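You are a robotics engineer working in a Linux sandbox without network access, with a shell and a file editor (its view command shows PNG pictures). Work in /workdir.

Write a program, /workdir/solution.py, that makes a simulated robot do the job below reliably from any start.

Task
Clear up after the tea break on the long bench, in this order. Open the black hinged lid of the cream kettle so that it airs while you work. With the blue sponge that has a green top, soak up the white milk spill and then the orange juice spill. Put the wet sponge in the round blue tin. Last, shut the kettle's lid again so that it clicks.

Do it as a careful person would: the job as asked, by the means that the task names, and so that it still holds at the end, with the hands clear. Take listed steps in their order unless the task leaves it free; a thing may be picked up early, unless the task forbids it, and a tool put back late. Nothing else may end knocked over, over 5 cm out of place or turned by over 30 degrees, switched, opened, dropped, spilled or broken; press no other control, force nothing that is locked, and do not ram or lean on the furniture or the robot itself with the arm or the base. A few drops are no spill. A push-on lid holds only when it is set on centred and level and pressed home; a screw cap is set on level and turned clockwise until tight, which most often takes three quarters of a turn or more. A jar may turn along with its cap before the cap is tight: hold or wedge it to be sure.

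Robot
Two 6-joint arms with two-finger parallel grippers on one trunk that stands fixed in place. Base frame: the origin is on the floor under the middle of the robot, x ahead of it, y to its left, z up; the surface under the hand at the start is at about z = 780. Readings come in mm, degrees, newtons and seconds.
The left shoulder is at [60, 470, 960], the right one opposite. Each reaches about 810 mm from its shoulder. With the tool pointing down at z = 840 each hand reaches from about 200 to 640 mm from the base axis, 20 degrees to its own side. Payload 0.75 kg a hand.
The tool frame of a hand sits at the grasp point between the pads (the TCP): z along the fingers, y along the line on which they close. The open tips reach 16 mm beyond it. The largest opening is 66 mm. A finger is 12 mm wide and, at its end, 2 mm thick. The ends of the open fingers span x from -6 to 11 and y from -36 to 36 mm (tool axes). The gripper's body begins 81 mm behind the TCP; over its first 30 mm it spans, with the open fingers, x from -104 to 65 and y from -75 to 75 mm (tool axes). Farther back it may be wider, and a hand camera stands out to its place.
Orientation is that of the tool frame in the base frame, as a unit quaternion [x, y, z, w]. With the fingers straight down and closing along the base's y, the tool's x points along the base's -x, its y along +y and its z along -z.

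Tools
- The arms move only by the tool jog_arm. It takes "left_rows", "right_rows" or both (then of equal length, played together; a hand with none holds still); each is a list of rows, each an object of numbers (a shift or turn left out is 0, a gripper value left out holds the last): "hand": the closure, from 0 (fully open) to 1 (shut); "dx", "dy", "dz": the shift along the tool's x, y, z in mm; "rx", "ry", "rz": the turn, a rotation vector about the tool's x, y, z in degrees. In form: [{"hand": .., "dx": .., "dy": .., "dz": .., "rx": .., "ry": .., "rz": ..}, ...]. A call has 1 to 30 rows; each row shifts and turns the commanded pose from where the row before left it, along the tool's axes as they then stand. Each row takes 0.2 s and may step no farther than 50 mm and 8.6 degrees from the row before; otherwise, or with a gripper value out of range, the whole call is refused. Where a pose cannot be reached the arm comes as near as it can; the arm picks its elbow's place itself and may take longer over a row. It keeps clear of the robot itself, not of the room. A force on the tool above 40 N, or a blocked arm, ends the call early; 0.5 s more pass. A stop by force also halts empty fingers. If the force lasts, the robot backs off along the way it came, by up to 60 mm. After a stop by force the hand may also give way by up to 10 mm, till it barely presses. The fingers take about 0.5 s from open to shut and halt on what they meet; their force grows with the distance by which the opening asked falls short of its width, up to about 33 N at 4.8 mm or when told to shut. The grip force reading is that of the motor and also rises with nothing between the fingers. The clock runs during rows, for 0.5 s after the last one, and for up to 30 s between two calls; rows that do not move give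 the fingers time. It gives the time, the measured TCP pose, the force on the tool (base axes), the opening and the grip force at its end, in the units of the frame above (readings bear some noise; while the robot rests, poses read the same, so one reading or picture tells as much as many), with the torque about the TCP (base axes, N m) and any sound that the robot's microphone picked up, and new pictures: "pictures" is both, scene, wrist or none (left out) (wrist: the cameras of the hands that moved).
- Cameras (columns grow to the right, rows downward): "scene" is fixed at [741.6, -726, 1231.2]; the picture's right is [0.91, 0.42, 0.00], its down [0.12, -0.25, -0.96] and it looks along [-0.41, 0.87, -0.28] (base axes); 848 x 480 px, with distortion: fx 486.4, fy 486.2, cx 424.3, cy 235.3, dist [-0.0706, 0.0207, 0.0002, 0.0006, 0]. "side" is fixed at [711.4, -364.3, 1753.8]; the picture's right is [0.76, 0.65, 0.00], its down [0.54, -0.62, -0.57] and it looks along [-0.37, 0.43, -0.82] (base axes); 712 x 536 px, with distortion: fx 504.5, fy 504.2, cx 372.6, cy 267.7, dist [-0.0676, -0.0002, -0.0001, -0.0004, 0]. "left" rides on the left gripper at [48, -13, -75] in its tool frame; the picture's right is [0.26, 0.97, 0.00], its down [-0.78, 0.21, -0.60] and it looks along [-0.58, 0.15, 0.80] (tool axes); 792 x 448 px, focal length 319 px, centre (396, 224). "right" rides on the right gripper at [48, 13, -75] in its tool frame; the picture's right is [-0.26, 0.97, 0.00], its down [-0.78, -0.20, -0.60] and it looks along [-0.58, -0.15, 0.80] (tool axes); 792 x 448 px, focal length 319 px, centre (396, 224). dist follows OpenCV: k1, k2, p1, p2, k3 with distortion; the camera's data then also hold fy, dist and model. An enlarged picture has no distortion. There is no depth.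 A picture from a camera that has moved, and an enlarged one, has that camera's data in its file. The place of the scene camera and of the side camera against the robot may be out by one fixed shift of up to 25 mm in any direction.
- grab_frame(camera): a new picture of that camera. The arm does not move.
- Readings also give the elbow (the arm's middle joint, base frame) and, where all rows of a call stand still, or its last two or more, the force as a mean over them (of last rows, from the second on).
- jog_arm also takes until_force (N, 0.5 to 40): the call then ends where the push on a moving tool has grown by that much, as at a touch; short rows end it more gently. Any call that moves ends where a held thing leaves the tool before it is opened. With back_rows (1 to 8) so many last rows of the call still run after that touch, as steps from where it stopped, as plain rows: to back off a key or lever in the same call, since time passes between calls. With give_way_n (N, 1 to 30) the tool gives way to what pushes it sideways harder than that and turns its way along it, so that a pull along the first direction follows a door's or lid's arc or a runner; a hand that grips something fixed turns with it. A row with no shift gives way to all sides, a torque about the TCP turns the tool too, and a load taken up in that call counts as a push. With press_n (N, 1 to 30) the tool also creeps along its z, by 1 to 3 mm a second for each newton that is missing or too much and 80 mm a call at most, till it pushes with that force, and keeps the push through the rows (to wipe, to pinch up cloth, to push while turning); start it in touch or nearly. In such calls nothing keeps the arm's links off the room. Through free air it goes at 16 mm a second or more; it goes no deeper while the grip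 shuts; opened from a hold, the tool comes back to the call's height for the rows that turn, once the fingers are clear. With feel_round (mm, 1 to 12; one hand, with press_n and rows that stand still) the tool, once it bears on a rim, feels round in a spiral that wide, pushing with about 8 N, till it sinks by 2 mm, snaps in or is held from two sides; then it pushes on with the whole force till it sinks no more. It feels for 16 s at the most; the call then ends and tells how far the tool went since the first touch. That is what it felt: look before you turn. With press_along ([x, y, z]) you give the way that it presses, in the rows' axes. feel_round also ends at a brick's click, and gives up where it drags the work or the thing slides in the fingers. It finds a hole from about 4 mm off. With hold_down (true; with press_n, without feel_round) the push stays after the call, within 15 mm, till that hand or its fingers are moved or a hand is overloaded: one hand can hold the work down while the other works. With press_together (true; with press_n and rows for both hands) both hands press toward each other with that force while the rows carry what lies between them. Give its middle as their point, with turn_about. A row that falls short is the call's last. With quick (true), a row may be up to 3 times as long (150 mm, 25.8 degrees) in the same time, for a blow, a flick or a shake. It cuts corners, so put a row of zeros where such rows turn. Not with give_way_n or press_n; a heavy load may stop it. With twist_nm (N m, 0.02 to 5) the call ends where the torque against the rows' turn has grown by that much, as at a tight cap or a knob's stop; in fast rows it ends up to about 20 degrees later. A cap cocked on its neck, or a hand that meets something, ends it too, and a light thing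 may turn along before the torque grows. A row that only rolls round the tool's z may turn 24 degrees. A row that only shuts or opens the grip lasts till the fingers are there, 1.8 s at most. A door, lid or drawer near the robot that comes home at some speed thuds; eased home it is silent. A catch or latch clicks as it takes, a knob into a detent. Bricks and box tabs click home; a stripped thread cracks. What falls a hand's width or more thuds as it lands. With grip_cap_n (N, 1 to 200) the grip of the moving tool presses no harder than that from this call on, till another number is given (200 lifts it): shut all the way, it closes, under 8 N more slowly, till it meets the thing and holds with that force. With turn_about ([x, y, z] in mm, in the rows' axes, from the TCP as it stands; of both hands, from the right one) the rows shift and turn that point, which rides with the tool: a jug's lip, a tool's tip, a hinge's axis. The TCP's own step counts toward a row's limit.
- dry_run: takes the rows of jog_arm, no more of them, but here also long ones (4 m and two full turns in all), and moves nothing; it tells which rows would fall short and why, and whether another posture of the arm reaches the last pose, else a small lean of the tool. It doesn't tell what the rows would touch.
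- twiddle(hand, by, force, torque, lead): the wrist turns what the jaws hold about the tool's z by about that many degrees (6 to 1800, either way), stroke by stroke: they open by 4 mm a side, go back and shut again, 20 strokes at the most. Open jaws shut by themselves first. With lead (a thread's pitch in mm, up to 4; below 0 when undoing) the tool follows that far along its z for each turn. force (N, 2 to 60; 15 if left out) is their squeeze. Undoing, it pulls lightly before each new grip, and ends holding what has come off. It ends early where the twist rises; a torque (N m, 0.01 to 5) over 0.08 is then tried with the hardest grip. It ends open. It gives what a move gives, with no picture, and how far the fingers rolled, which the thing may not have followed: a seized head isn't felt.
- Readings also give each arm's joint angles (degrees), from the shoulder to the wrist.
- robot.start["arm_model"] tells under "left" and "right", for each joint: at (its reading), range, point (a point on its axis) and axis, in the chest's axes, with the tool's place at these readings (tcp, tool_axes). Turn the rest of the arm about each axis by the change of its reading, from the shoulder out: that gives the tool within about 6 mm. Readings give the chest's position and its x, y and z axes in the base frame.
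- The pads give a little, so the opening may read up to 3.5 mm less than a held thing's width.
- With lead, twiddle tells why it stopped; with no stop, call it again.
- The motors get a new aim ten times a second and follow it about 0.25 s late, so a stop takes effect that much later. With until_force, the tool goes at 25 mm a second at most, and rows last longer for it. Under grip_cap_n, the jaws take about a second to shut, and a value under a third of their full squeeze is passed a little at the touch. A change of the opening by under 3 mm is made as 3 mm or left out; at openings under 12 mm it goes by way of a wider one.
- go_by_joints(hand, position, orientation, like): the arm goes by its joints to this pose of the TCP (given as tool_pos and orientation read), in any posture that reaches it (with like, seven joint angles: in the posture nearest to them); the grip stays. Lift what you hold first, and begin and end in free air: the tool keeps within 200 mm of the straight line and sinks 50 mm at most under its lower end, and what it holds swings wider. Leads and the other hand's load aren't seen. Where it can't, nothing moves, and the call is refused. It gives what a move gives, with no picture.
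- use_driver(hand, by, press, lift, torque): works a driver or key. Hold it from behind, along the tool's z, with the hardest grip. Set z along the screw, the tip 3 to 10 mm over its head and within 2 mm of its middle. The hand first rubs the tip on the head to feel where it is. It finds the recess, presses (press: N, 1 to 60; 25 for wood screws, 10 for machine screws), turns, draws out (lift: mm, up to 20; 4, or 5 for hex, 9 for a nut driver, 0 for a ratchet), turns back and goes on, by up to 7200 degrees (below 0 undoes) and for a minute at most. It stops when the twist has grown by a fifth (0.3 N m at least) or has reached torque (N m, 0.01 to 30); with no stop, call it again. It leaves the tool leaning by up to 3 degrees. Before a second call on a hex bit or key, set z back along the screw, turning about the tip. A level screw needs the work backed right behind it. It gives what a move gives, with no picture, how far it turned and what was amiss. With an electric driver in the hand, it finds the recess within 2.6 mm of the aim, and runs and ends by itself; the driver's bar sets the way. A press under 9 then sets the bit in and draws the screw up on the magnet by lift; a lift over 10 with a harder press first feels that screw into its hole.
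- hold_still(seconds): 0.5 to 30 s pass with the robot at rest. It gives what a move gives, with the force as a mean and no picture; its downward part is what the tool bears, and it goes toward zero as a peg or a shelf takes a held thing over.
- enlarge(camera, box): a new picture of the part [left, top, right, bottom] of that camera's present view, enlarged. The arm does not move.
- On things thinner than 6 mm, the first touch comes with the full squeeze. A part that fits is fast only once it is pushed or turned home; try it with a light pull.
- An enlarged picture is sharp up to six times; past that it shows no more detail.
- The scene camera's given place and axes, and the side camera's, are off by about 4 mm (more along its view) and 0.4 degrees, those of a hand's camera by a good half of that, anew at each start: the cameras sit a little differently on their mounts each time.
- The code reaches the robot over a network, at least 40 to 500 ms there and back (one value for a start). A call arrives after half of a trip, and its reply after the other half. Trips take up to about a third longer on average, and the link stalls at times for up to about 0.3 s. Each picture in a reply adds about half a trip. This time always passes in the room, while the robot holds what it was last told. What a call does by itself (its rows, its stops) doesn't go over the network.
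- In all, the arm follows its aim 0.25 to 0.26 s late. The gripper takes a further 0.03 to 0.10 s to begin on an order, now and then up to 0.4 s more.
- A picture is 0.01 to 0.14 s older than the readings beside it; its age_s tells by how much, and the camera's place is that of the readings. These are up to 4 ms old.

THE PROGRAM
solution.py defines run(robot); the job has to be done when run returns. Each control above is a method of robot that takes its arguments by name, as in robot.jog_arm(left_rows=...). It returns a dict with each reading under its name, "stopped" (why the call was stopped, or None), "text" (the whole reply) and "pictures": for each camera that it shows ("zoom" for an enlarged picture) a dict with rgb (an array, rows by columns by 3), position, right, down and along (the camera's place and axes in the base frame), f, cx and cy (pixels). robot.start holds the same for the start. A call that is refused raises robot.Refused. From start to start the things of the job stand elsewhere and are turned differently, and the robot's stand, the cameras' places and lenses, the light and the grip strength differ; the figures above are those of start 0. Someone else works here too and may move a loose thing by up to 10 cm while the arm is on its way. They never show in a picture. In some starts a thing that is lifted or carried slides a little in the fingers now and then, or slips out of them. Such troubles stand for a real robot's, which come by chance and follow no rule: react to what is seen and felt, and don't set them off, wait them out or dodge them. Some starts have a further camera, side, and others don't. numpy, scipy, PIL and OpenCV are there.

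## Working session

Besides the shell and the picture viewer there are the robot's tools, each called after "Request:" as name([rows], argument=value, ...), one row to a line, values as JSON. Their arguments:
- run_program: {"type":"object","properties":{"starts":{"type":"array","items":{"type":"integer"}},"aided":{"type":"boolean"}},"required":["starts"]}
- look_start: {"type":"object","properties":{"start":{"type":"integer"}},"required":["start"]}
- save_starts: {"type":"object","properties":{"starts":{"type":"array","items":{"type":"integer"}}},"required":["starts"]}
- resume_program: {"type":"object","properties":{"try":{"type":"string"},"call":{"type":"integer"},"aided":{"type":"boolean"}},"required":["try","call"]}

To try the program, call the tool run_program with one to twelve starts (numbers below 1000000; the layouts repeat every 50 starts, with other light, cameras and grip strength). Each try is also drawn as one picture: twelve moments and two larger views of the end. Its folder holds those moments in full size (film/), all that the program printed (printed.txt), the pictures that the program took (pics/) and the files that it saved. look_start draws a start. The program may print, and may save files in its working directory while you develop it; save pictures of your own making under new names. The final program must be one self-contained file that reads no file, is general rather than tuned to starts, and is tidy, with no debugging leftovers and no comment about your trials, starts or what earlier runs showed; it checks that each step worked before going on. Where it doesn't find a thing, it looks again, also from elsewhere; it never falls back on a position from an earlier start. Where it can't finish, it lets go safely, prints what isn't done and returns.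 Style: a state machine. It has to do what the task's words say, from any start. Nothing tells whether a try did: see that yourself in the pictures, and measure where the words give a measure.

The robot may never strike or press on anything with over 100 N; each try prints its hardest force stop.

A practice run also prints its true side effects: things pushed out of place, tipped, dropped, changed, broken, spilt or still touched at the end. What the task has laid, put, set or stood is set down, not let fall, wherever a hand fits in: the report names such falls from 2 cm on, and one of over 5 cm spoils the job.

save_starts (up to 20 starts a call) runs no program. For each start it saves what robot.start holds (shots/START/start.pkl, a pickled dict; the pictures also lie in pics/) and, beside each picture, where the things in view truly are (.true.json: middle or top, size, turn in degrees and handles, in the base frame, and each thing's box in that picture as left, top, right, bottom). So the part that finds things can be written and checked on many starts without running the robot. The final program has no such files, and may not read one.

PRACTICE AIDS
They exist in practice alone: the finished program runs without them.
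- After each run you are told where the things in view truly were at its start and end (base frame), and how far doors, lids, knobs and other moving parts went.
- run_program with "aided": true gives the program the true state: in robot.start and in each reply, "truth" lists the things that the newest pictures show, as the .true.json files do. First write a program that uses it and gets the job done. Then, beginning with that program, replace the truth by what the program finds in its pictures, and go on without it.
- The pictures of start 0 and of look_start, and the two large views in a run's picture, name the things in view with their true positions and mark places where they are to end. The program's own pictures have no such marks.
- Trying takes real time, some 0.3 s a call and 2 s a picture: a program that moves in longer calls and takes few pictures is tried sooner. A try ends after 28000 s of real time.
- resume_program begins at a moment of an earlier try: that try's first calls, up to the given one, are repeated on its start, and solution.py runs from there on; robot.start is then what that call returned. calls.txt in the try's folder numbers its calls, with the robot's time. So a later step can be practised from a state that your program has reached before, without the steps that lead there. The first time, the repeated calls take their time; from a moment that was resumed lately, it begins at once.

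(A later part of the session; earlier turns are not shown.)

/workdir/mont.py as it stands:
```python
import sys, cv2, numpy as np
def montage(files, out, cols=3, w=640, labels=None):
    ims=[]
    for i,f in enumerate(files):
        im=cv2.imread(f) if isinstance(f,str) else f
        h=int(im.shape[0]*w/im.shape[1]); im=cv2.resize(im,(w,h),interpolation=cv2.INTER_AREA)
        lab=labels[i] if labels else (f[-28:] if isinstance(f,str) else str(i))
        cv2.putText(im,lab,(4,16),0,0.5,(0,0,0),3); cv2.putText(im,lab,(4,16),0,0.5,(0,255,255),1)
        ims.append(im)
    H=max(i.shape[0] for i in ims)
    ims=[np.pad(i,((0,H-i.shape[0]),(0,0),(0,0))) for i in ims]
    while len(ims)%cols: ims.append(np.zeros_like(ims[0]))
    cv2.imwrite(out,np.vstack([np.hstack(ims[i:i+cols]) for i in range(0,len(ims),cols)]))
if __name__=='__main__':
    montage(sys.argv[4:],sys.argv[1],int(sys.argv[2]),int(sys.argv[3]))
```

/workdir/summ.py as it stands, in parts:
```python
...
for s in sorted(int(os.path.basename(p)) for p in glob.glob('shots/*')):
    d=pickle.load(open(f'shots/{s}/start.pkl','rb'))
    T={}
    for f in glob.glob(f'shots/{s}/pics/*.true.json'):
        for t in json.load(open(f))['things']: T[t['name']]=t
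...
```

View /workdir/v/a.png

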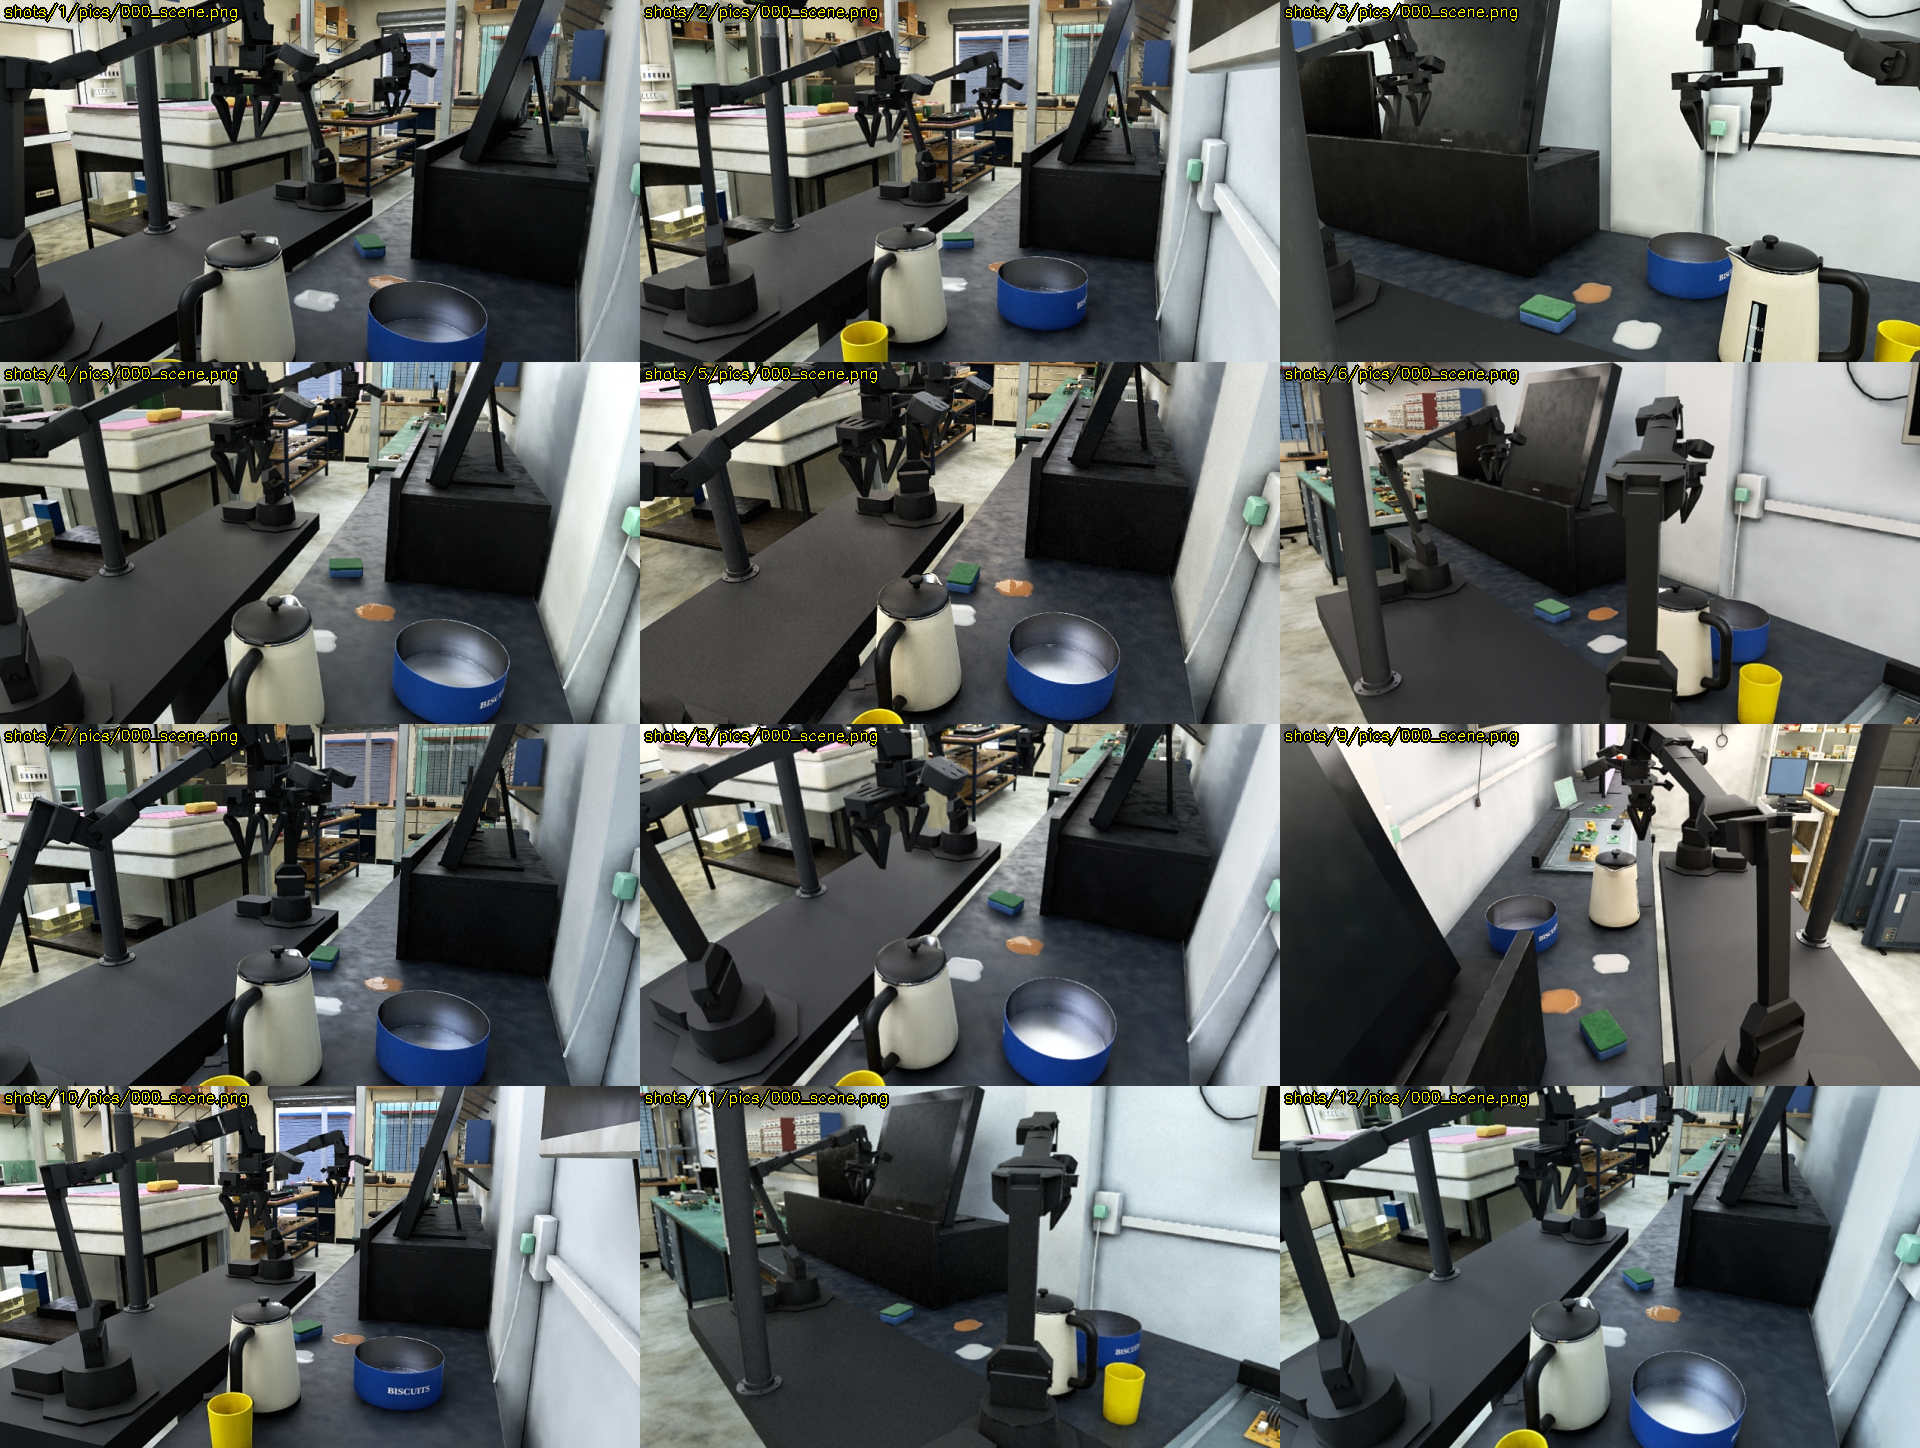

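View /workdir/v/b.png

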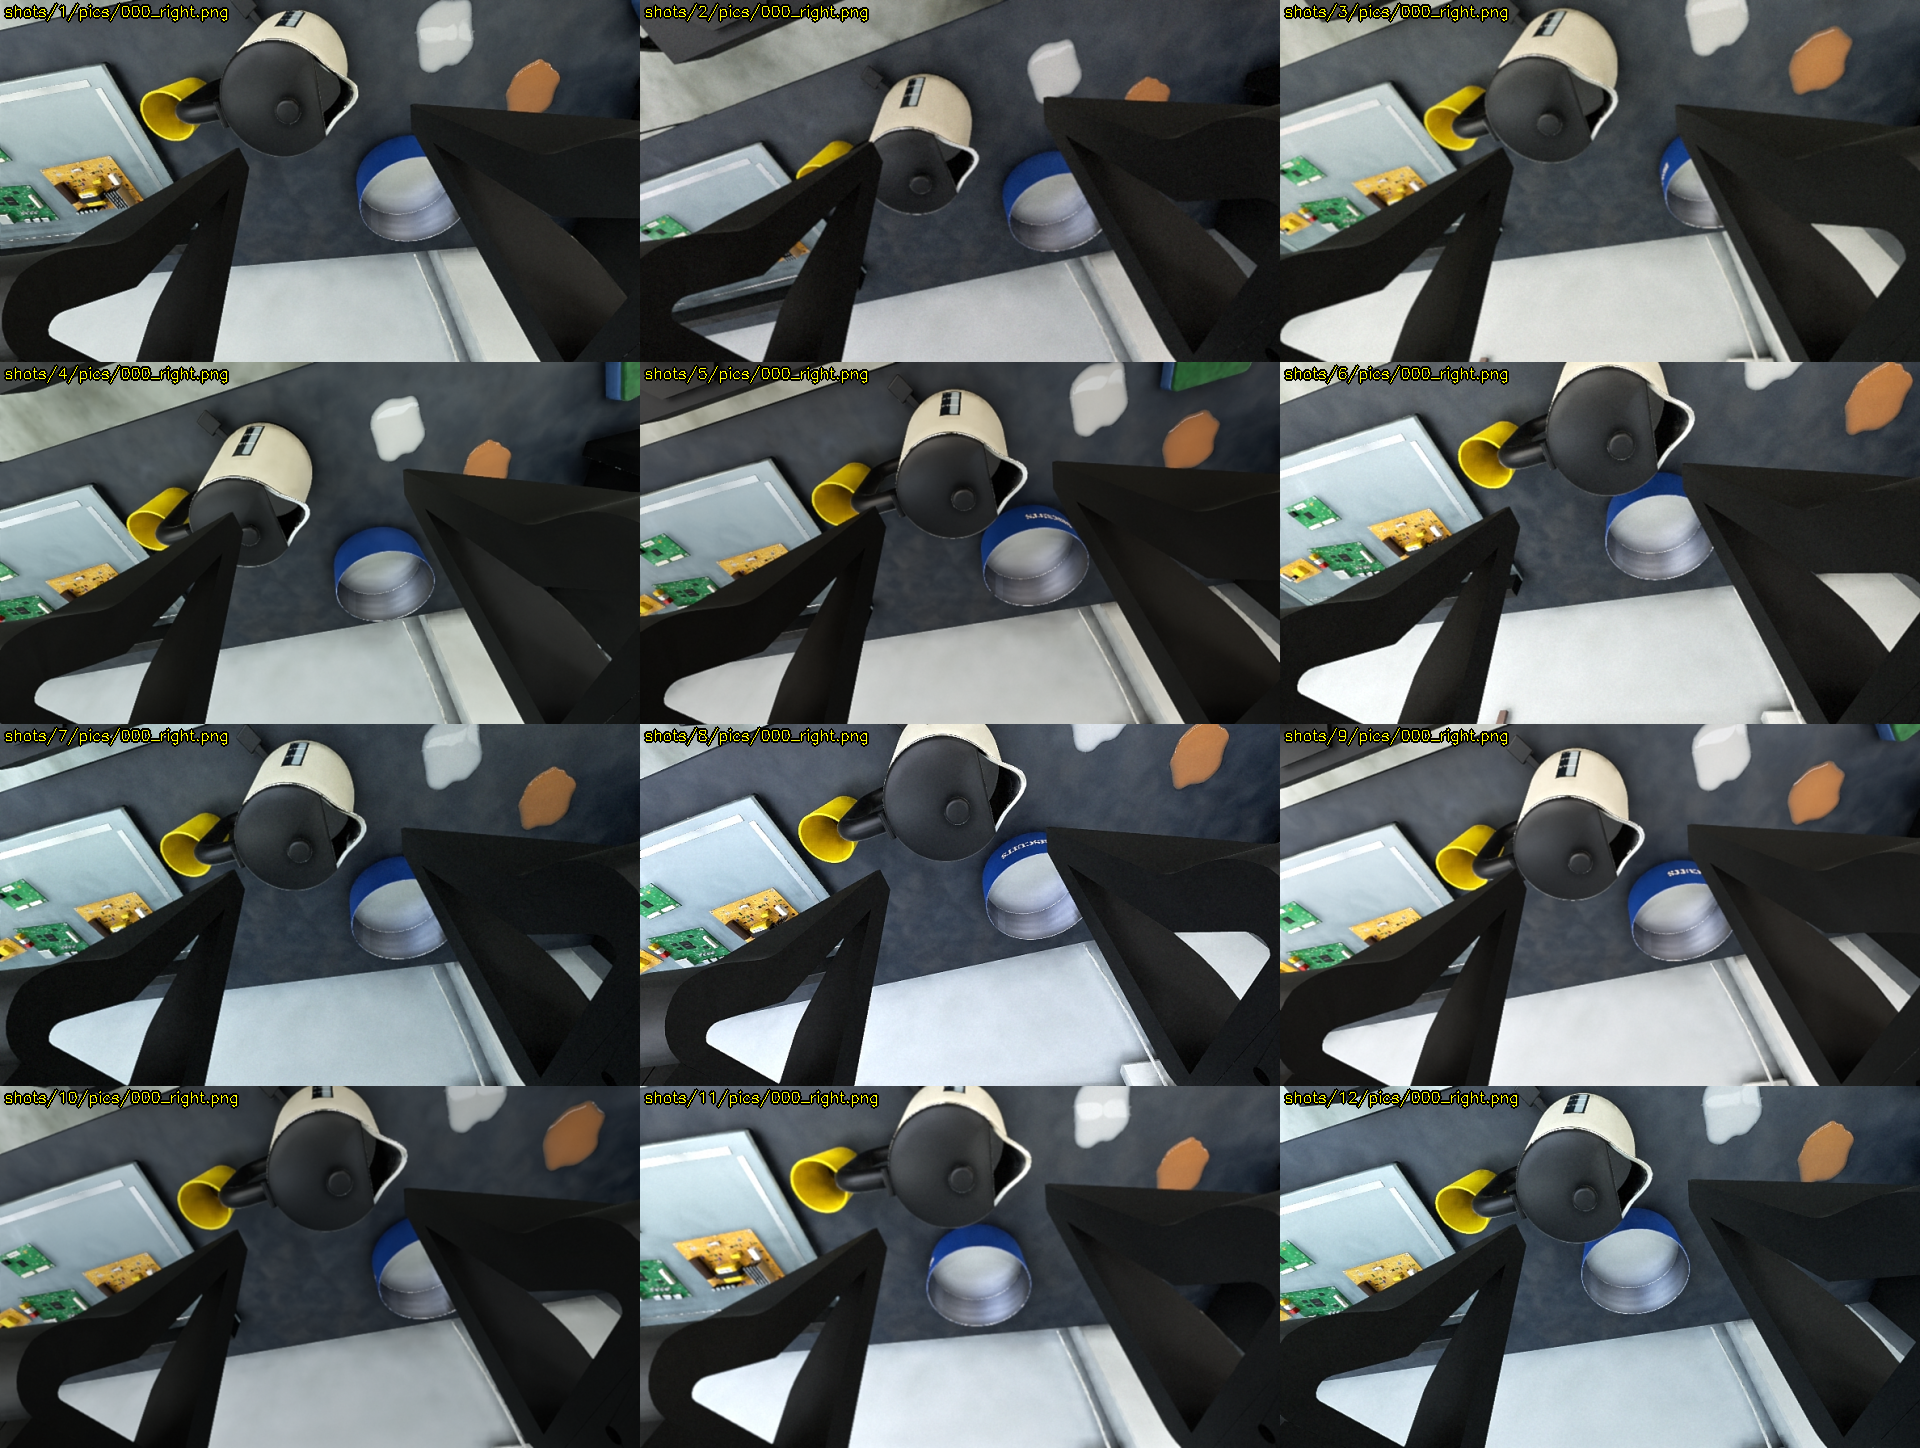

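View /workdir/v/c.png

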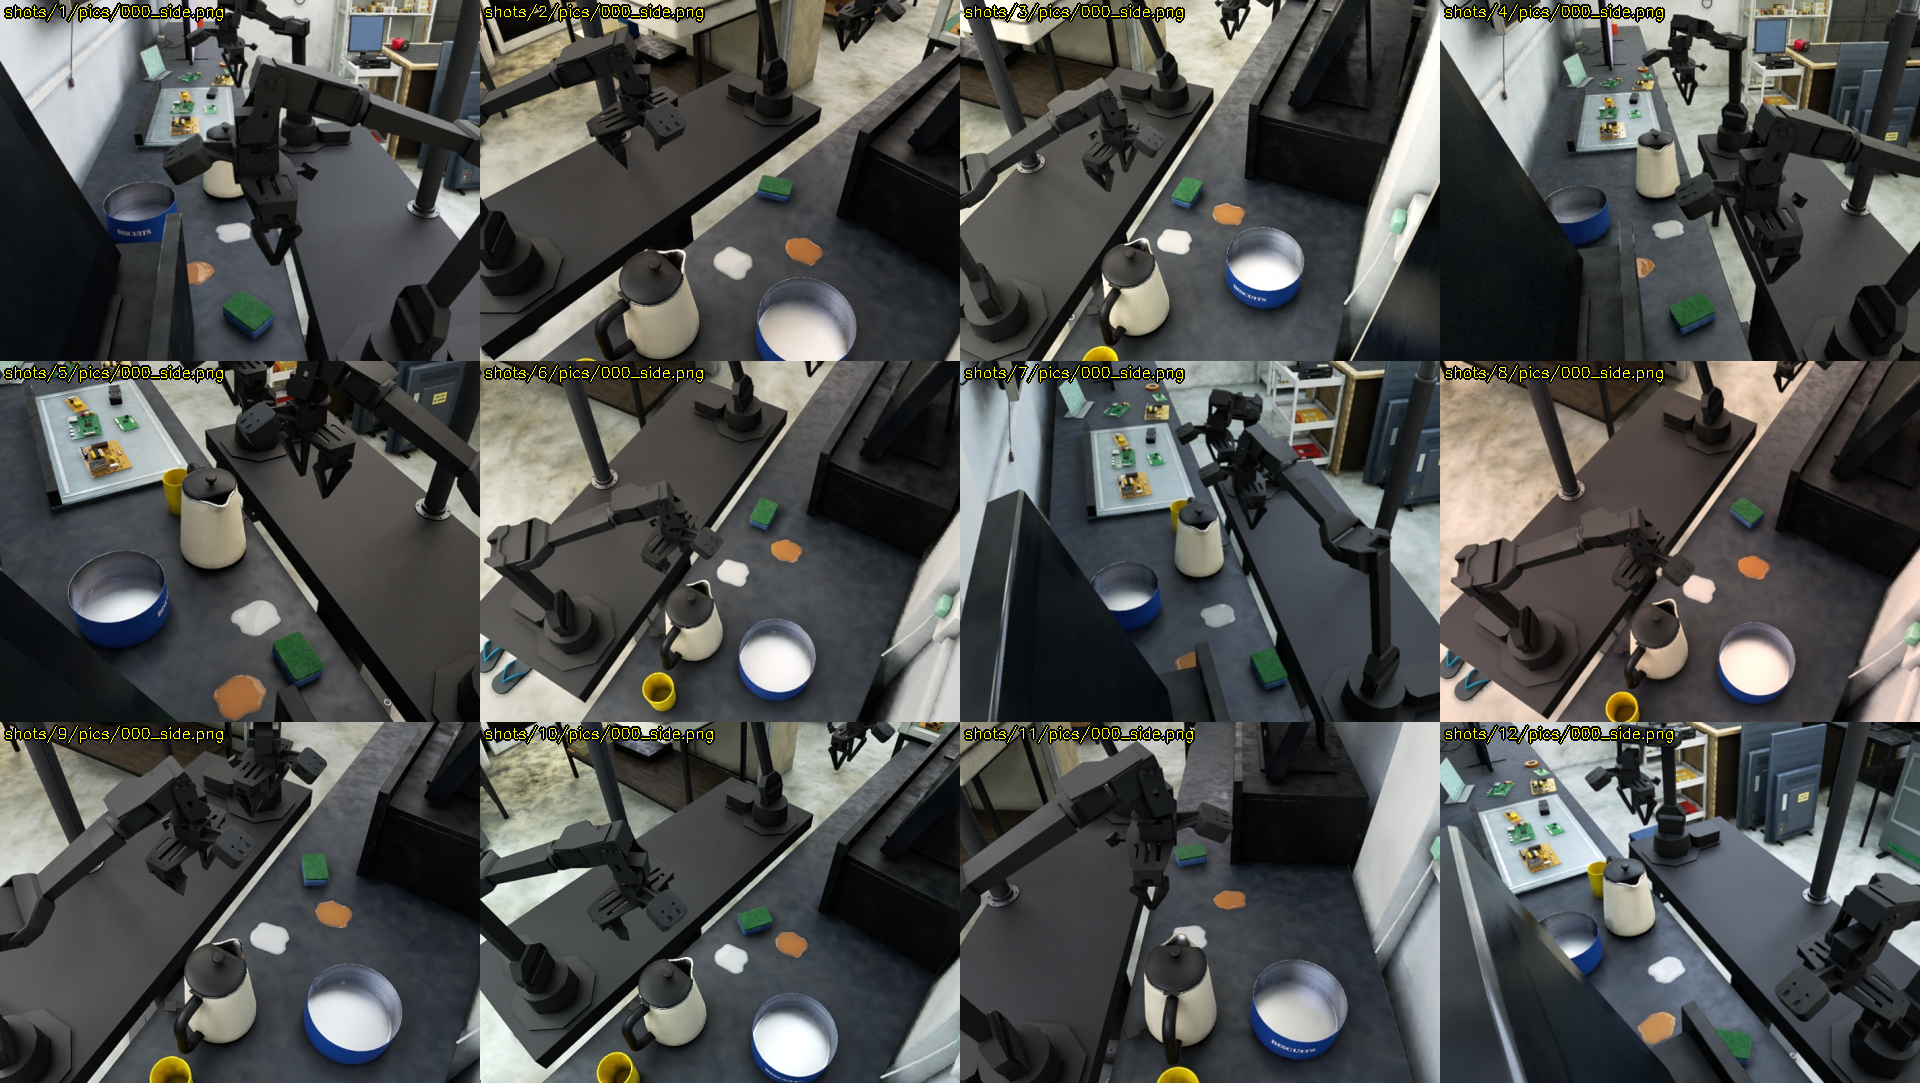

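```bash
cd /workdir; cat > devlib.py <<'E'
import pickle, json, glob, os, numpy as np, cv2
def load(s):
    d=pickle.load(open(f'shots/{s}/start.pkl','rb'))
    T={}
    for f in glob.glob(f'shots/{s}/pics/*.true.json'):
        for t in json.load(open(f))['things']: T[t['name']]=t
    return d,T
def proj(c,P):
    P=np.asarray(P,float)-c['position']
    x=P@np.array(c['right']); y=P@np.array(c['down']); z=P@np.array(c['along'])
    z=np.where(z>1,z,np.nan)
    x=x/z;y=y/z
    if 'dist' in c:
        k1,k2,p1,p2,k3=c['dist']; r2=x*x+y*y
        r2=np.where(r2<2.0,r2,np.nan)
        g=1+k1*r2+k2*r2*r2+k3*r2**3
        x,y=x*g+2*p1*x*y+p2*(r2+2*x*x), y*g+p1*(r2+2*y*y)+2*p2*x*y
    return np.stack([c['f']*x+c['cx'],c.get('fy',c['f'])*y+c['cy']],-1)
def ortho(c,z,x0=0,x1=900,y0=-600,y1=600,res=2,grid=True):
    X,Y=np.meshgrid(np.arange(x1,x0,-res),np.arange(y1,y0,-res),indexing='ij')
    uv=np.nan_to_num(proj(c,np.stack([X,Y,np.full_like(X,z)],-1)),nan=-10).astype(np.float32)
    im=cv2.remap(np.ascontiguousarray(c['rgb'][...,::-1]),uv[...,0],uv[...,1],cv2.INTER_LINEAR)
    if grid:
        for x in range(int(np.ceil(x0/100))*100,int(x1),100):
            r=int((x1-x)/res); im[min(r,len(im)-1),::4]=(0,255,0); cv2.putText(im,str(x),(2,r),0,0.4,(0,255,255))
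        for y in range(int(np.ceil(y0/100))*100,int(y1),100):
            r=int((y1-y)/res); im[::4,min(r,im.shape[1]-1)]=(0,255,0); cv2.putText(im,str(y),(r,30),0,0.4,(0,255,255))
    return im
E
python3 - <<'E'
from devlib import *
from mont import montage
ims=[];L=[]
for s in [0,6,8,9,10,5]:
    d,T=load(s); im=ortho(d['pictures']['side'],780)
    ims.append((255*(im/255)**0.6).astype(np.uint8)); L.append(str(s)+str(T['kettle lid']['centre']))
montage(ims,'v/a.png',3,600,L)
for s in range(40):
    d,T=load(s); k=np.array(T['kettle lid']['centre'])
    print(s,[ (n,np.array(T[n]['centre'])[:2]-k[:2]) for n in ('old television','yellow pot','sponge','biscuit tin') if n in T], np.round(d['left_tool_pos']),np.round(d['right_tool_pos']))
E
```

```text
0 [('old television', array([293., 894.])), ('sponge', array([-53., 491.])), ('biscuit tin', array([265.,  87.]))] [ 301.  469. 1183.] [ 302. -186. 1186.]
1 [('old television', array([293., 894.])), ('yellow pot', array([  20., -186.])), ('sponge', array([-20., 536.])), ('biscuit tin', array([247., 175.]))] [ 300.  470. 1158.] [ 300. -187. 1161.]
2 [('old television', array([291., 893.])), ('sponge', array([-88., 499.])), ('biscuit tin', array([234., 189.]))] [ 300.  470. 1158.] [ 285. -211. 1161.]
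3 [('old television', array([291., 893.])), ('yellow pot', array([  19., -187.])), ('sponge', array([-43., 407.])), ('biscuit tin', array([259., 214.]))] [ 301.  470. 1158.] [ 280. -217. 1162.]
4 [('old television', array([293., 894.])), ('sponge', array([-21., 569.])), ('biscuit tin', array([269., 163.]))] [ 301.  470. 1158.] [ 300. -190. 1161.]
5 [('yellow pot', array([  20., -186.])), ('sponge', array([-29., 368.])), ('biscuit tin', array([245.,  96.]))] [ 259.  130. 1160.] [ 265. -119. 1160.]
6 [('old television', array([293., 894.])), ('yellow pot', array([  20., -186.])), ('sponge', array([-22., 465.])), ('biscuit tin', array([233.,  40.]))] [ 301.  470. 1158.] [ 298. -294. 1162.]
7 [('yellow pot', array([  19., -187.])), ('sponge', array([-85., 450.])), ('biscuit tin', array([244., 132.]))] [ 264.  120. 1160.] [ 274.  -94. 1160.]
8 [('old television', array([293., 894.])), ('yellow pot', array([  20., -186.])), ('sponge', array([-10., 549.])), ('biscuit tin', array([243., 100.]))] [ 300.  470. 1158.] [ 308. -283. 1161.]
9 [('yellow pot', array([  19., -187.])), ('sponge', array([ -9., 486.])), ('biscuit tin', array([252., 131.]))] [ 265.  120. 1160.] [ 269. -108. 1160.]
10 [('old television', array([291., 893.])), ('yellow pot', array([  19., -187.])), ('sponge', array([-31., 373.])), ('biscuit tin', array([266., 136.]))] [ 300.  470. 1159.] [ 300. -292. 1162.]
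11 [('old television', array([293., 894.])), ('yellow pot', array([  20., -186.])), ('sponge', array([-35., 568.])), ('biscuit tin', array([252.,  16.]))] [ 300.  470. 1158.] [ 307. -284. 1162.]
12 [('old television', array([293., 894.])), ('yellow pot', array([  20., -186.])), ('sponge', array([-15., 524.])), ('biscuit tin', array([213.,  43.]))] [ 300.  470. 1158.] [ 288. -206. 1160.]
13 [('old television', array([291., 893.])), ('yellow pot', array([  19., -187.])), ('sponge', array([-11., 493.])), ('biscuit tin', array([240.,  94.]))] [ 300.  470. 1158.] [ 285. -212. 1162.]
14 [('old television', array([291., 893.])), ('sponge', array([-87., 563.])), ('biscuit tin', array([255., 176.]))] [ 301.  470. 1158.] [ 243. -341. 1185.]
15 [('old television', array([293., 894.])), ('yellow pot', array([  20., -186.])), ('sponge', array([-67., 544.])), ('biscuit tin', array([258., 156.]))] [ 300.  470. 1158.] [ 288. -207. 1161.]
16 [('yellow pot', array([  19., -187.])), ('sponge', array([-41., 342.])), ('biscuit tin', array([262., 170.]))] [ 270.  107. 1160.] [ 256. -136. 1160.]
17 [('old television', array([291., 893.])), ('yellow pot', array([  19., -187.])), ('sponge', array([-63., 536.])), ('biscuit tin', array([254.,   5.]))] [ 301.  470. 1195.] [ 296. -296. 1197.]
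18 [('old television', array([293., 894.])), ('yellow pot', array([  20., -186.])), ('sponge', array([-74., 465.])), ('biscuit tin', array([240.,  91.]))] [ 301.  470. 1159.] [ 290. -204. 1161.]
19 [('old television', array([293., 894.])), ('yellow pot', array([  20., -186.])), ('sponge', array([ -4., 482.])), ('biscuit tin', array([257., 158.]))] [ 301.  470. 1159.] [ 282. -215. 1162.]
20 [('sponge', array([-75., 425.])), ('biscuit tin', array([256., 100.]))] [ 275.   94. 1160.] [ 256. -138. 1161.]
21 [('sponge', array([-25., 460.])), ('biscuit tin', array([242., 178.]))] [ 266.  116. 1160.] [ 267. -113. 1161.]
22 [('yellow pot', array([  20., -186.])), ('sponge', array([-84., 543.])), ('biscuit tin', array([226., 101.]))] [ 266.  118. 1160.] [ 259. -131. 1161.]
23 [('yellow pot', array([  20., -186.])), ('sponge', array([-60., 349.])), ('biscuit tin', array([265.,  43.]))] [ 272.  101. 1160.] [ 264. -120. 1161.]
24 [('sponge', array([-84., 366.])), ('biscuit tin', array([237.,  49.]))] [ 275.   94. 1160.] [ 260. -128. 1160.]
25 [('old television', array([293., 894.])), ('yellow pot', array([  20., -186.])), ('sponge', array([-75., 335.])), ('biscuit tin', array([242., 125.]))] [ 301.  470. 1187.] [ 284. -308. 1190.]
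26 [('yellow pot', array([  19., -187.])), ('sponge', array([-42., 382.])), ('biscuit tin', array([232.,  51.]))] [ 274.   99. 1160.] [ 257. -134. 1161.]
27 [('old television', array([293., 894.])), ('yellow pot', array([  20., -186.])), ('sponge', array([-76., 555.])), ('biscuit tin', array([225.,  63.]))] [ 300.  470. 1158.] [ 313. -278. 1162.]
28 [('sponge', array([-93., 431.])), ('biscuit tin', array([251., 160.]))] [ 278.   86. 1160.] [ 305. -180. 1161.]
29 [('yellow pot', array([  20., -186.])), ('sponge', array([-83., 335.])), ('biscuit tin', array([266., 100.]))] [ 273.   98. 1160.] [ 265. -119. 1160.]
30 [('old television', array([291., 893.])), ('yellow pot', array([  19., -187.])), ('sponge', array([-89., 571.])), ('biscuit tin', array([251.,  47.]))] [ 300.  470. 1158.] [ 274. -316. 1162.]
31 [('old television', array([293., 894.])), ('yellow pot', array([  20., -186.])), ('sponge', array([-20., 342.])), ('biscuit tin', array([254.,  19.]))] [ 301.  470. 1158.] [ 307. -285. 1162.]
32 [('sponge', array([-80., 545.])), ('biscuit tin', array([200., 190.]))] [ 264.  120. 1161.] [ 264. -121. 1160.]
33 [('old television', array([291., 893.])), ('yellow pot', array([  19., -187.])), ('sponge', array([-61., 409.])), ('biscuit tin', array([264.,  86.]))] [ 300.  470. 1160.] [ 298. -294. 1162.]
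34 [('old television', array([291., 893.])), ('yellow pot', array([  19., -187.])), ('sponge', array([ 22., 497.])), ('biscuit tin', array([215., 117.]))] [ 300.  470. 1158.] [ 303. -184. 1161.]
35 [('old television', array([293., 894.])), ('yellow pot', array([  20., -186.])), ('sponge', array([-53., 577.])), ('biscuit tin', array([253., 119.]))] [ 300.  470. 1158.] [ 294. -198. 1162.]
36 [('old television', array([293., 894.])), ('yellow pot', array([  20., -186.])), ('sponge', array([ 59., 498.])), ('biscuit tin', array([214., 175.]))] [ 301.  470. 1158.] [ 292. -199. 1161.]
37 [('old television', array([293., 894.])), ('yellow pot', array([  20., -186.])), ('sponge', array([ 29., 532.])), ('biscuit tin', array([200., 162.]))] [ 300.  470. 1158.] [ 289. -206. 1161.]
38 [('old television', array([291., 893.])), ('yellow pot', array([  19., -187.])), ('sponge', array([-78., 468.])), ('biscuit tin', array([261.,  23.]))] [ 300.  471. 1158.] [ 288. -304. 1162.]
39 [('old television', array([291., 893.])), ('yellow pot', array([  19., -187.])), ('sponge', array([ -9., 494.])), ('biscuit tin', array([253.,  95.]))] [ 300.  470. 1158.] [ 298. -192. 1161.]
```

View /workdir/v/a.png

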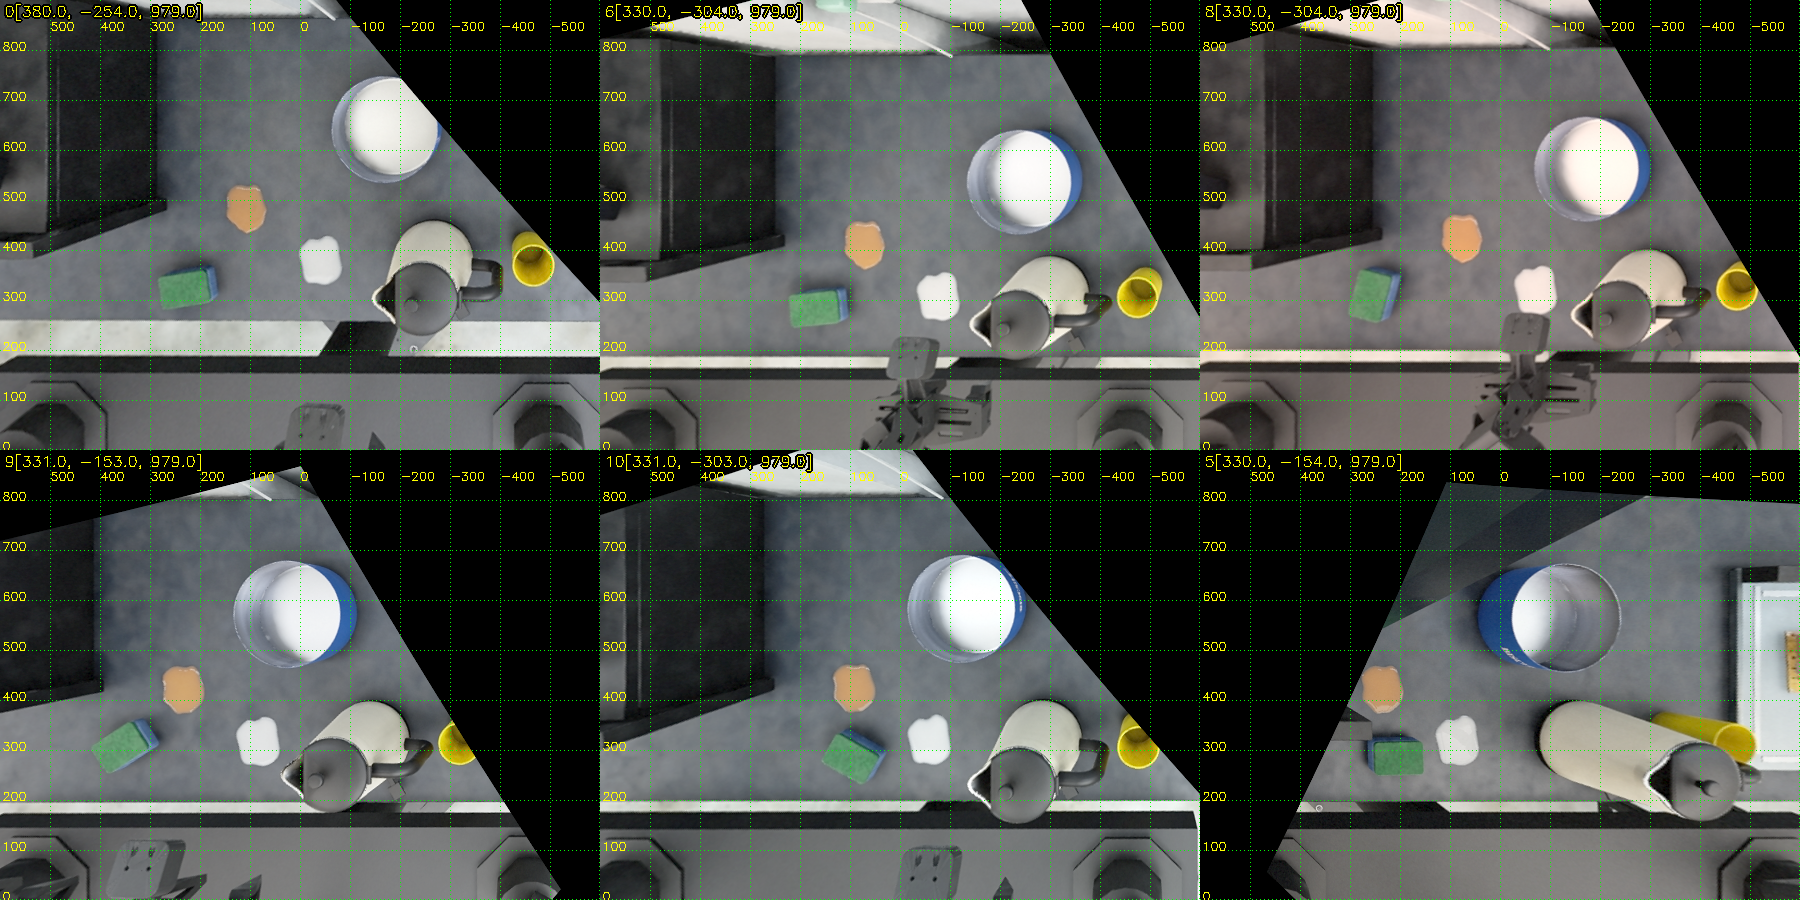

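```bash
cd /workdir; mkdir -p exp; python3 - <<'E'
from devlib import *
for s in range(0,40,4):
    d,T=load(s); print(s,d['chest position'],d['chest axes'][0], d['arm_model']['right']['point'][1], {k:(v['rgb'].shape[:2],v['f']) for k,v in d['pictures'].items()})
E
cat > exp/base.py <<'E'
import numpy as np, pickle, time, os, cv2
from scipy.spatial.transform import Rotation as Rot
np.set_printoptions(precision=1, suppress=True, linewidth=200)
def rv(v): return Rot.from_rotvec(v, degrees=True).as_matrix()
def tovec(R): return Rot.from_matrix(R).as_rotvec(degrees=True)
DOWN=np.diag([-1.,1,-1])
def orient(yaw, pitch=0, roll=0):
    "pitch>0: fingers point toward heading yaw, camera below; "
    return rv([0,0,yaw])@rv([0,-pitch,0])@DOWN@rv([roll,0,0])
class Dev:
    def __init__(s, robot):
        s.r=robot; s.last=robot.start; s.log=[('start',{},robot.start)]
        s.cmd={h:s.pose(h) for h in('left','right')}
    def pose(s,h): return np.array(s.last[h+'_tool_pos'],float), Rot.from_quat(s.last[h+'_orientation']).as_matrix()
    def call(s,name,**k):
        o=getattr(s.r,name)(**k)
        s.log.append((name,k,o))
        if 'clock' in o and ('left_tool_pos' in o or 'right_tool_pos' in o): s.last={**s.last,**o}
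        return o
    def rows(s,h,poses,step=30,turn=6,hand=None):
        p,R=s.cmd[h]; rows=[]
        for p1,R1 in poses:
            p1=np.array(p1,float)
            w=tovec(R.T@R1); n=int(max(1,np.ceil(np.linalg.norm(p1-p)/step),np.ceil(np.linalg.norm(w)/turn)))
            d=(p1-p)/n
            for i in range(n):
                l=R.T@d
                row=dict(dx=l[0],dy=l[1],dz=l[2],rx=w[0]/n,ry=w[1]/n,rz=w[2]/n)
                row={k:float(v) for k,v in row.items()}
                if hand is not None: row['hand']=hand
                rows.append(row); R=R@rv(w/n)
            p=p1
        s.cmd[h]=(p,R)
        return rows
    def go(s,h,poses,tag='',step=30,turn=6,hand=None,still=0,pictures=None,**k):
        rows=s.rows(h,poses,step,turn,hand)+[{} if hand is None else {'hand':hand}]*still
        rows=[r or {'dx':0.0} for r in rows]
        for i in range(0,len(rows),30):
            kk=dict(k)
            if pictures and i+30>=len(rows): kk['pictures']=pictures
            o=s.call('jog_arm',**{h+'_rows':rows[i:i+30]},**kk)
            if o['stopped']: break
        s.report(h,tag,o); return o
    def report(s,h,tag,o):
        p,R=s.pose(h); c,C=s.cmd[h]
        extra=[l for l in o['text'].split('\n') if not l.startswith(('left_','right_','chest','clock'))]
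        print(f"[{len(s.log)-1}] {tag} t={s.last['clock']} p={p} err={p-c} rot={tovec(R@C.T)} F={np.array(s.last[h+'_force'])} gap={s.last[h+'_finger_gap']} g={s.last[h+'_gripper_force']} q={np.array(s.last[h+'_joint angles'])} stop={o['stopped']} {extra}")
    def truth(s,name):
        for n,k,o in s.log[::-1]:
            tr=o.get('truth')
            if isinstance(tr,dict): tr=tr.get('things',tr)
            for t in tr or []:
                if t['name']==name: return t
    def save(s): pickle.dump(s.log,open('log.pkl','wb'))
E
cat > exp/e1.py <<'E'
def run(robot):
    d=Dev(robot)
    print(os.getcwd(), robot.start.get('truth'))
    try:
        h='right'
        o=d.go(h,[d.cmd[h]],'zero',still=2); print(o['text']); print(o.keys())
        d.go(h,[d.cmd[h]],'zero',still=2)
        K=np.array(d.truth('kettle lid')['handles'][0])
        d.go(h,[(K+[0,0,100],orient(0))],'above',pictures='wrist')
        d.go(h,[d.cmd[h]],'zero',still=2)
        d.go(h,[d.cmd[h]],'zero',still=2)
        for i in range(4): d.go(h,[(d.cmd[h][0]+[2,0,0],d.cmd[h][1])],'x+2')
        for i in range(4): d.go(h,[(d.cmd[h][0]+[0,2,0],d.cmd[h][1])],'y+2')
        for i in range(4): d.go(h,[(d.cmd[h][0]+[0,-2,0],d.cmd[h][1])],'y-2')
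        for i in range(4): d.go(h,[(d.cmd[h][0]+[0,0,2],d.cmd[h][1])],'z+2')
        o=d.call('dry_run',right_rows=[{'dx':-300.},{'dx':-300.}]); print(o)
        d.go(h,[(K+[0,0,100],orient(90))],'yaw90',pictures='wrist')
        d.go(h,[(K+[0,-30,60],orient(90,30))],'yaw90 p30',pictures='wrist')
        d.go(h,[(K+[0,-15,30],orient(90,30))],'yaw90 p30',pictures='both')
        d.go(h,[(K+[0,0,100],orient(0)),(K+[0,-30,60],orient(-90,-30))],'yaw-90 p-30',pictures='wrist')
        d.go(h,[(K+[0,-15,30],orient(-90,-30))],'yaw-90 p-30',pictures='both')
        d.go(h,[(K+[0,0,150],orient(0,-30))],'look',pictures='wrist')
        h='left'
        S=np.array(d.truth('sponge')['centre'])
        d.go(h,[(S+[-30,0,300],orient(-20,-20))],'sponge look',pictures='wrist')
        d.go(h,[(S+[0,0,150],orient(-81,0))],'sponge look',pictures='wrist')
        d.go(h,[(S+[0,0,50],orient(-81,0))],'sponge look',pictures='both')
    finally: d.save()
E
cat exp/base.py exp/e1.py > solution.py
```

```text
0 [0.1, -0.1, 960.0] [1.0, -0.0004, 0.0] [60.0, -470.0, 0.0] {'scene': ((480, 848), 486.4), 'right': ((448, 792), 319.4), 'left': ((448, 792), 319.4), 'side': ((536, 712), 504.5)}
4 [-0.1, -0.0, 960.2] [1.0, -0.0004, 0.0] [60.0, -470.0, 0.0] {'scene': ((480, 848), 551.2), 'right': ((448, 792), 319.4), 'left': ((448, 792), 319.4), 'side': ((536, 712), 562.2)}
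8 [0.3, 0.0, 960.1] [1.0, -0.0004, 0.0] [60.0, -470.0, 0.0] {'scene': ((480, 848), 516.2), 'right': ((448, 792), 319.4), 'left': ((448, 792), 319.4), 'side': ((536, 712), 698.0)}
12 [-0.1, -0.1, 959.9] [1.0, -0.0004, 0.0] [60.0, -470.0, 0.0] {'scene': ((480, 848), 474.9), 'right': ((448, 792), 319.4), 'left': ((448, 792), 319.4), 'side': ((536, 712), 599.4)}
16 [-0.1, -0.1, 960.1] [1.0, 0.0, 0.0] [60.0, -470.0, 0.0] {'scene': ((480, 848), 600.7), 'right': ((448, 792), 319.4), 'left': ((448, 792), 319.4), 'side': ((536, 712), 473.1)}
20 [-0.0, 0.1, 960.1] [1.0, -0.0004, 0.0] [60.0, -470.0, 0.0] {'scene': ((480, 848), 525.3), 'right': ((448, 792), 319.4), 'left': ((448, 792), 319.4), 'side': ((536, 712), 698.0)}
24 [-0.0, 0.0, 959.9] [1.0, -0.0004, 0.0] [60.0, -470.0, 0.0] {'scene': ((480, 848), 592.7), 'right': ((448, 792), 319.4), 'left': ((448, 792), 319.4), 'side': ((536, 712), 698.0)}
28 [-0.2, -0.1, 960.0] [1.0, -0.0004, 0.0] [60.0, -470.0, 0.0] {'scene': ((480, 848), 586.2), 'right': ((448, 792), 319.4), 'left': ((448, 792), 319.4), 'side': ((536, 712), 576.2)}
32 [0.0, -0.0, 959.8] [1.0, -0.0004, 0.0] [60.0, -470.0, 0.0] {'scene': ((480, 848), 611.9), 'right': ((448, 792), 319.4), 'left': ((448, 792), 319.4), 'side': ((536, 712), 678.3)}
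36 [0.0, 0.2, 960.0] [1.0, -0.0004, 0.0] [60.0, -470.0, 0.0] {'scene': ((480, 848), 611.9), 'right': ((448, 792), 319.4), 'left': ((448, 792), 319.4), 'side': ((536, 712), 553.9)}
```

Request:
run_program(starts=[0], aided=true)

```text
start 0: the program ran to its end; ended at 54 s after 32 calls; force stops 0; side effects: none; picture: runs/003_start0/film.png
truly, at the start (base frame, mm): kettle lid middle [380.0, -254.0, 979.0], turned to -0.0 degrees (shut 0.0, open 82.0); sponge middle [327.0, 237.0, 796.0]; biscuit tin middle [645.0, -167.0, 822.0], turned -141.0 degrees; kettle middle [380.0, -282.0, 878.0], turned -90.0 degrees; kettle switch middle [283.0, -306.0, 802.0], turned to -0.0 degrees (shut 0.0, open 14.0); old television middle [673.0, 640.0, 1272.0], turned -90.0 degrees
truly, at the end (base frame, mm): kettle lid middle [380.0, -254.0, 979.0], turned to -0.0 degrees (shut 0.0, open 82.0); sponge middle [327.0, 237.0, 796.0]; biscuit tin middle [645.0, -167.0, 822.0], turned -141.0 degrees; kettle middle [380.0, -282.0, 878.0], turned -90.0 degrees; kettle switch middle [283.0, -306.0, 802.0], turned to -0.0 degrees (shut 0.0, open 14.0); yellow pot middle [400.0, -440.0, 830.0], turned 180.0 degrees
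truly, parts that move: kettle lid turns from 0 (shut) to 82 (open) degrees: -0 at the start, -0 to -0 on the way, -0 at the end; kettle switch turns from 0 (shut) to 14 (open) degrees: -0 at the start, -0 to -0 on the way, -0 at the end
 640.0, 1272.0], 'size': [560.0, 235.0, 485.0], 'yaw': -90.0, 'tilt': 0, 'foot_top_z': [1030.0, 1515.0]}], 'pictures': {}}
[23] yaw90 t=28.8 p=[ 383.6 -235.8 1095.1] err=[ 3.6  1.2 -6.9] rot=[-0.5  1.1 -0.3] F=[17.1 11.6 10.4] gap=66.0 g=0.1 q=[ 35.8   9.4   0.   71.3   0.2 100.5 -54. ] stop=None ["right joints allow a turn about the tool's z of: [230.0, -120.0]"]
[24] yaw90 p30 t=30.8 p=[ 383.5 -267.4 1057.6] err=[ 3.5 -0.4 -4.4] rot=[-0.5  0.8  0.2] F=[15.3  5.   4.4] gap=66.0 g=0.0 q=[ 17.7  -2.9   0.   98.9  29.1  76.9 -77.2] stop=None ["right joints allow a turn about the tool's z of: [250.0, -90.0]"]
[25] yaw90 p30 t=32.3 p=[ 380.1 -251.5 1037.5] err=[0.1 0.5 5.5] rot=[ 0.4 -0.5 -0.2] F=[ 2.8 -1.1  7.1] gap=66.0 g=0.1 q=[ 20.3  -3.    0.  103.1  29.9  70.5 -77.6] stop=None ["right joints allow a turn about the tool's z of: [250.0, -90.0]"]
[27] yaw-90 p-30 t=40.7 p=[ 382.1 -267.  1057.7] err=[ 2.1  0.  -4.3] rot=[-0.3  0.8  0.8] F=[14.1  4.6  5.4] gap=66.0 g=0.0 q=[ 17.7  -3.1   0.   99.1  29.3  77.1 102.2] stop=None ["right joints allow a turn about the tool's z of: [70.0, -270.0]"]
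[28] yaw-90 p-30 t=42.1 p=[ 379.5 -253.2 1037.9] err=[-0.5 -1.2  5.9] rot=[ 0.4 -0.5  0.2] F=[3.3 0.2 7.2] gap=66.0 g=0.0 q=[ 20.   -3.1   0.  103.2  30.1  70.9 101.8] stop=None ["right joints allow a turn about the tool's z of: [70.0, -270.0]"]
[29] look t=45.8 p=[ 379.2 -241.9 1127.4] err=[ -0.8  -4.9 -24.6] rot=[  0.9  -0.2 -19.8] F=[-20.5  -9.3 -13.4] gap=66.0 g=0.0 q=[ 25.   21.8   0.   51.9  26.2 125.1  56.2] stop=None ['right hand out of reach, approached as far as the arm can: row 12 (row 12: joint 5 at its end (1 is at the shoulder); short by 3.0 mm and 2.0 degrees)', "right joints allow a turn about the tool's z of: [110.0, -230.0]"]
[30] sponge look t=48.7 p=[ 297.7  241.2 1095.2] err=[ 0.7  4.2 -0.8] rot=[ 0.4 -0.4 -0.1] F=[-10.7  10.8  -9.1] gap=66.0 g=0.0 q=[ 40.2   6.8   0.   76.9   6.9 114.8  22. ] stop=None ["left joints allow a turn about the tool's z of: [190.0, -150.0]"]
[31] sponge look t=52.0 p=[327.3 237.  939.1] err=[ 0.3  0.  -6.9] rot=[1.7 0.5 0.3] F=[ 10.6 -11.1  -0.3] gap=66.0 g=0.1 q=[ 41.5   4.5   0.  108.2  -0.9  68.8 -38.9] stop=None ["left joints allow a turn about the tool's z of: [130.0, -210.0]"]
[32] sponge look t=53.8 p=[329.6 237.3 850.9] err=[2.6 0.3 4.9] rot=[ 0.3 -0.7 -0.1] F=[ 1.2 -1.8  5.8] gap=66.0 g=0.1 q=[ 41.2  12.4   0.  116.8  -0.9  50.5 -39.4] stop=None ["left joints allow a turn about the tool's z of: [130.0, -210.0]"]
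```

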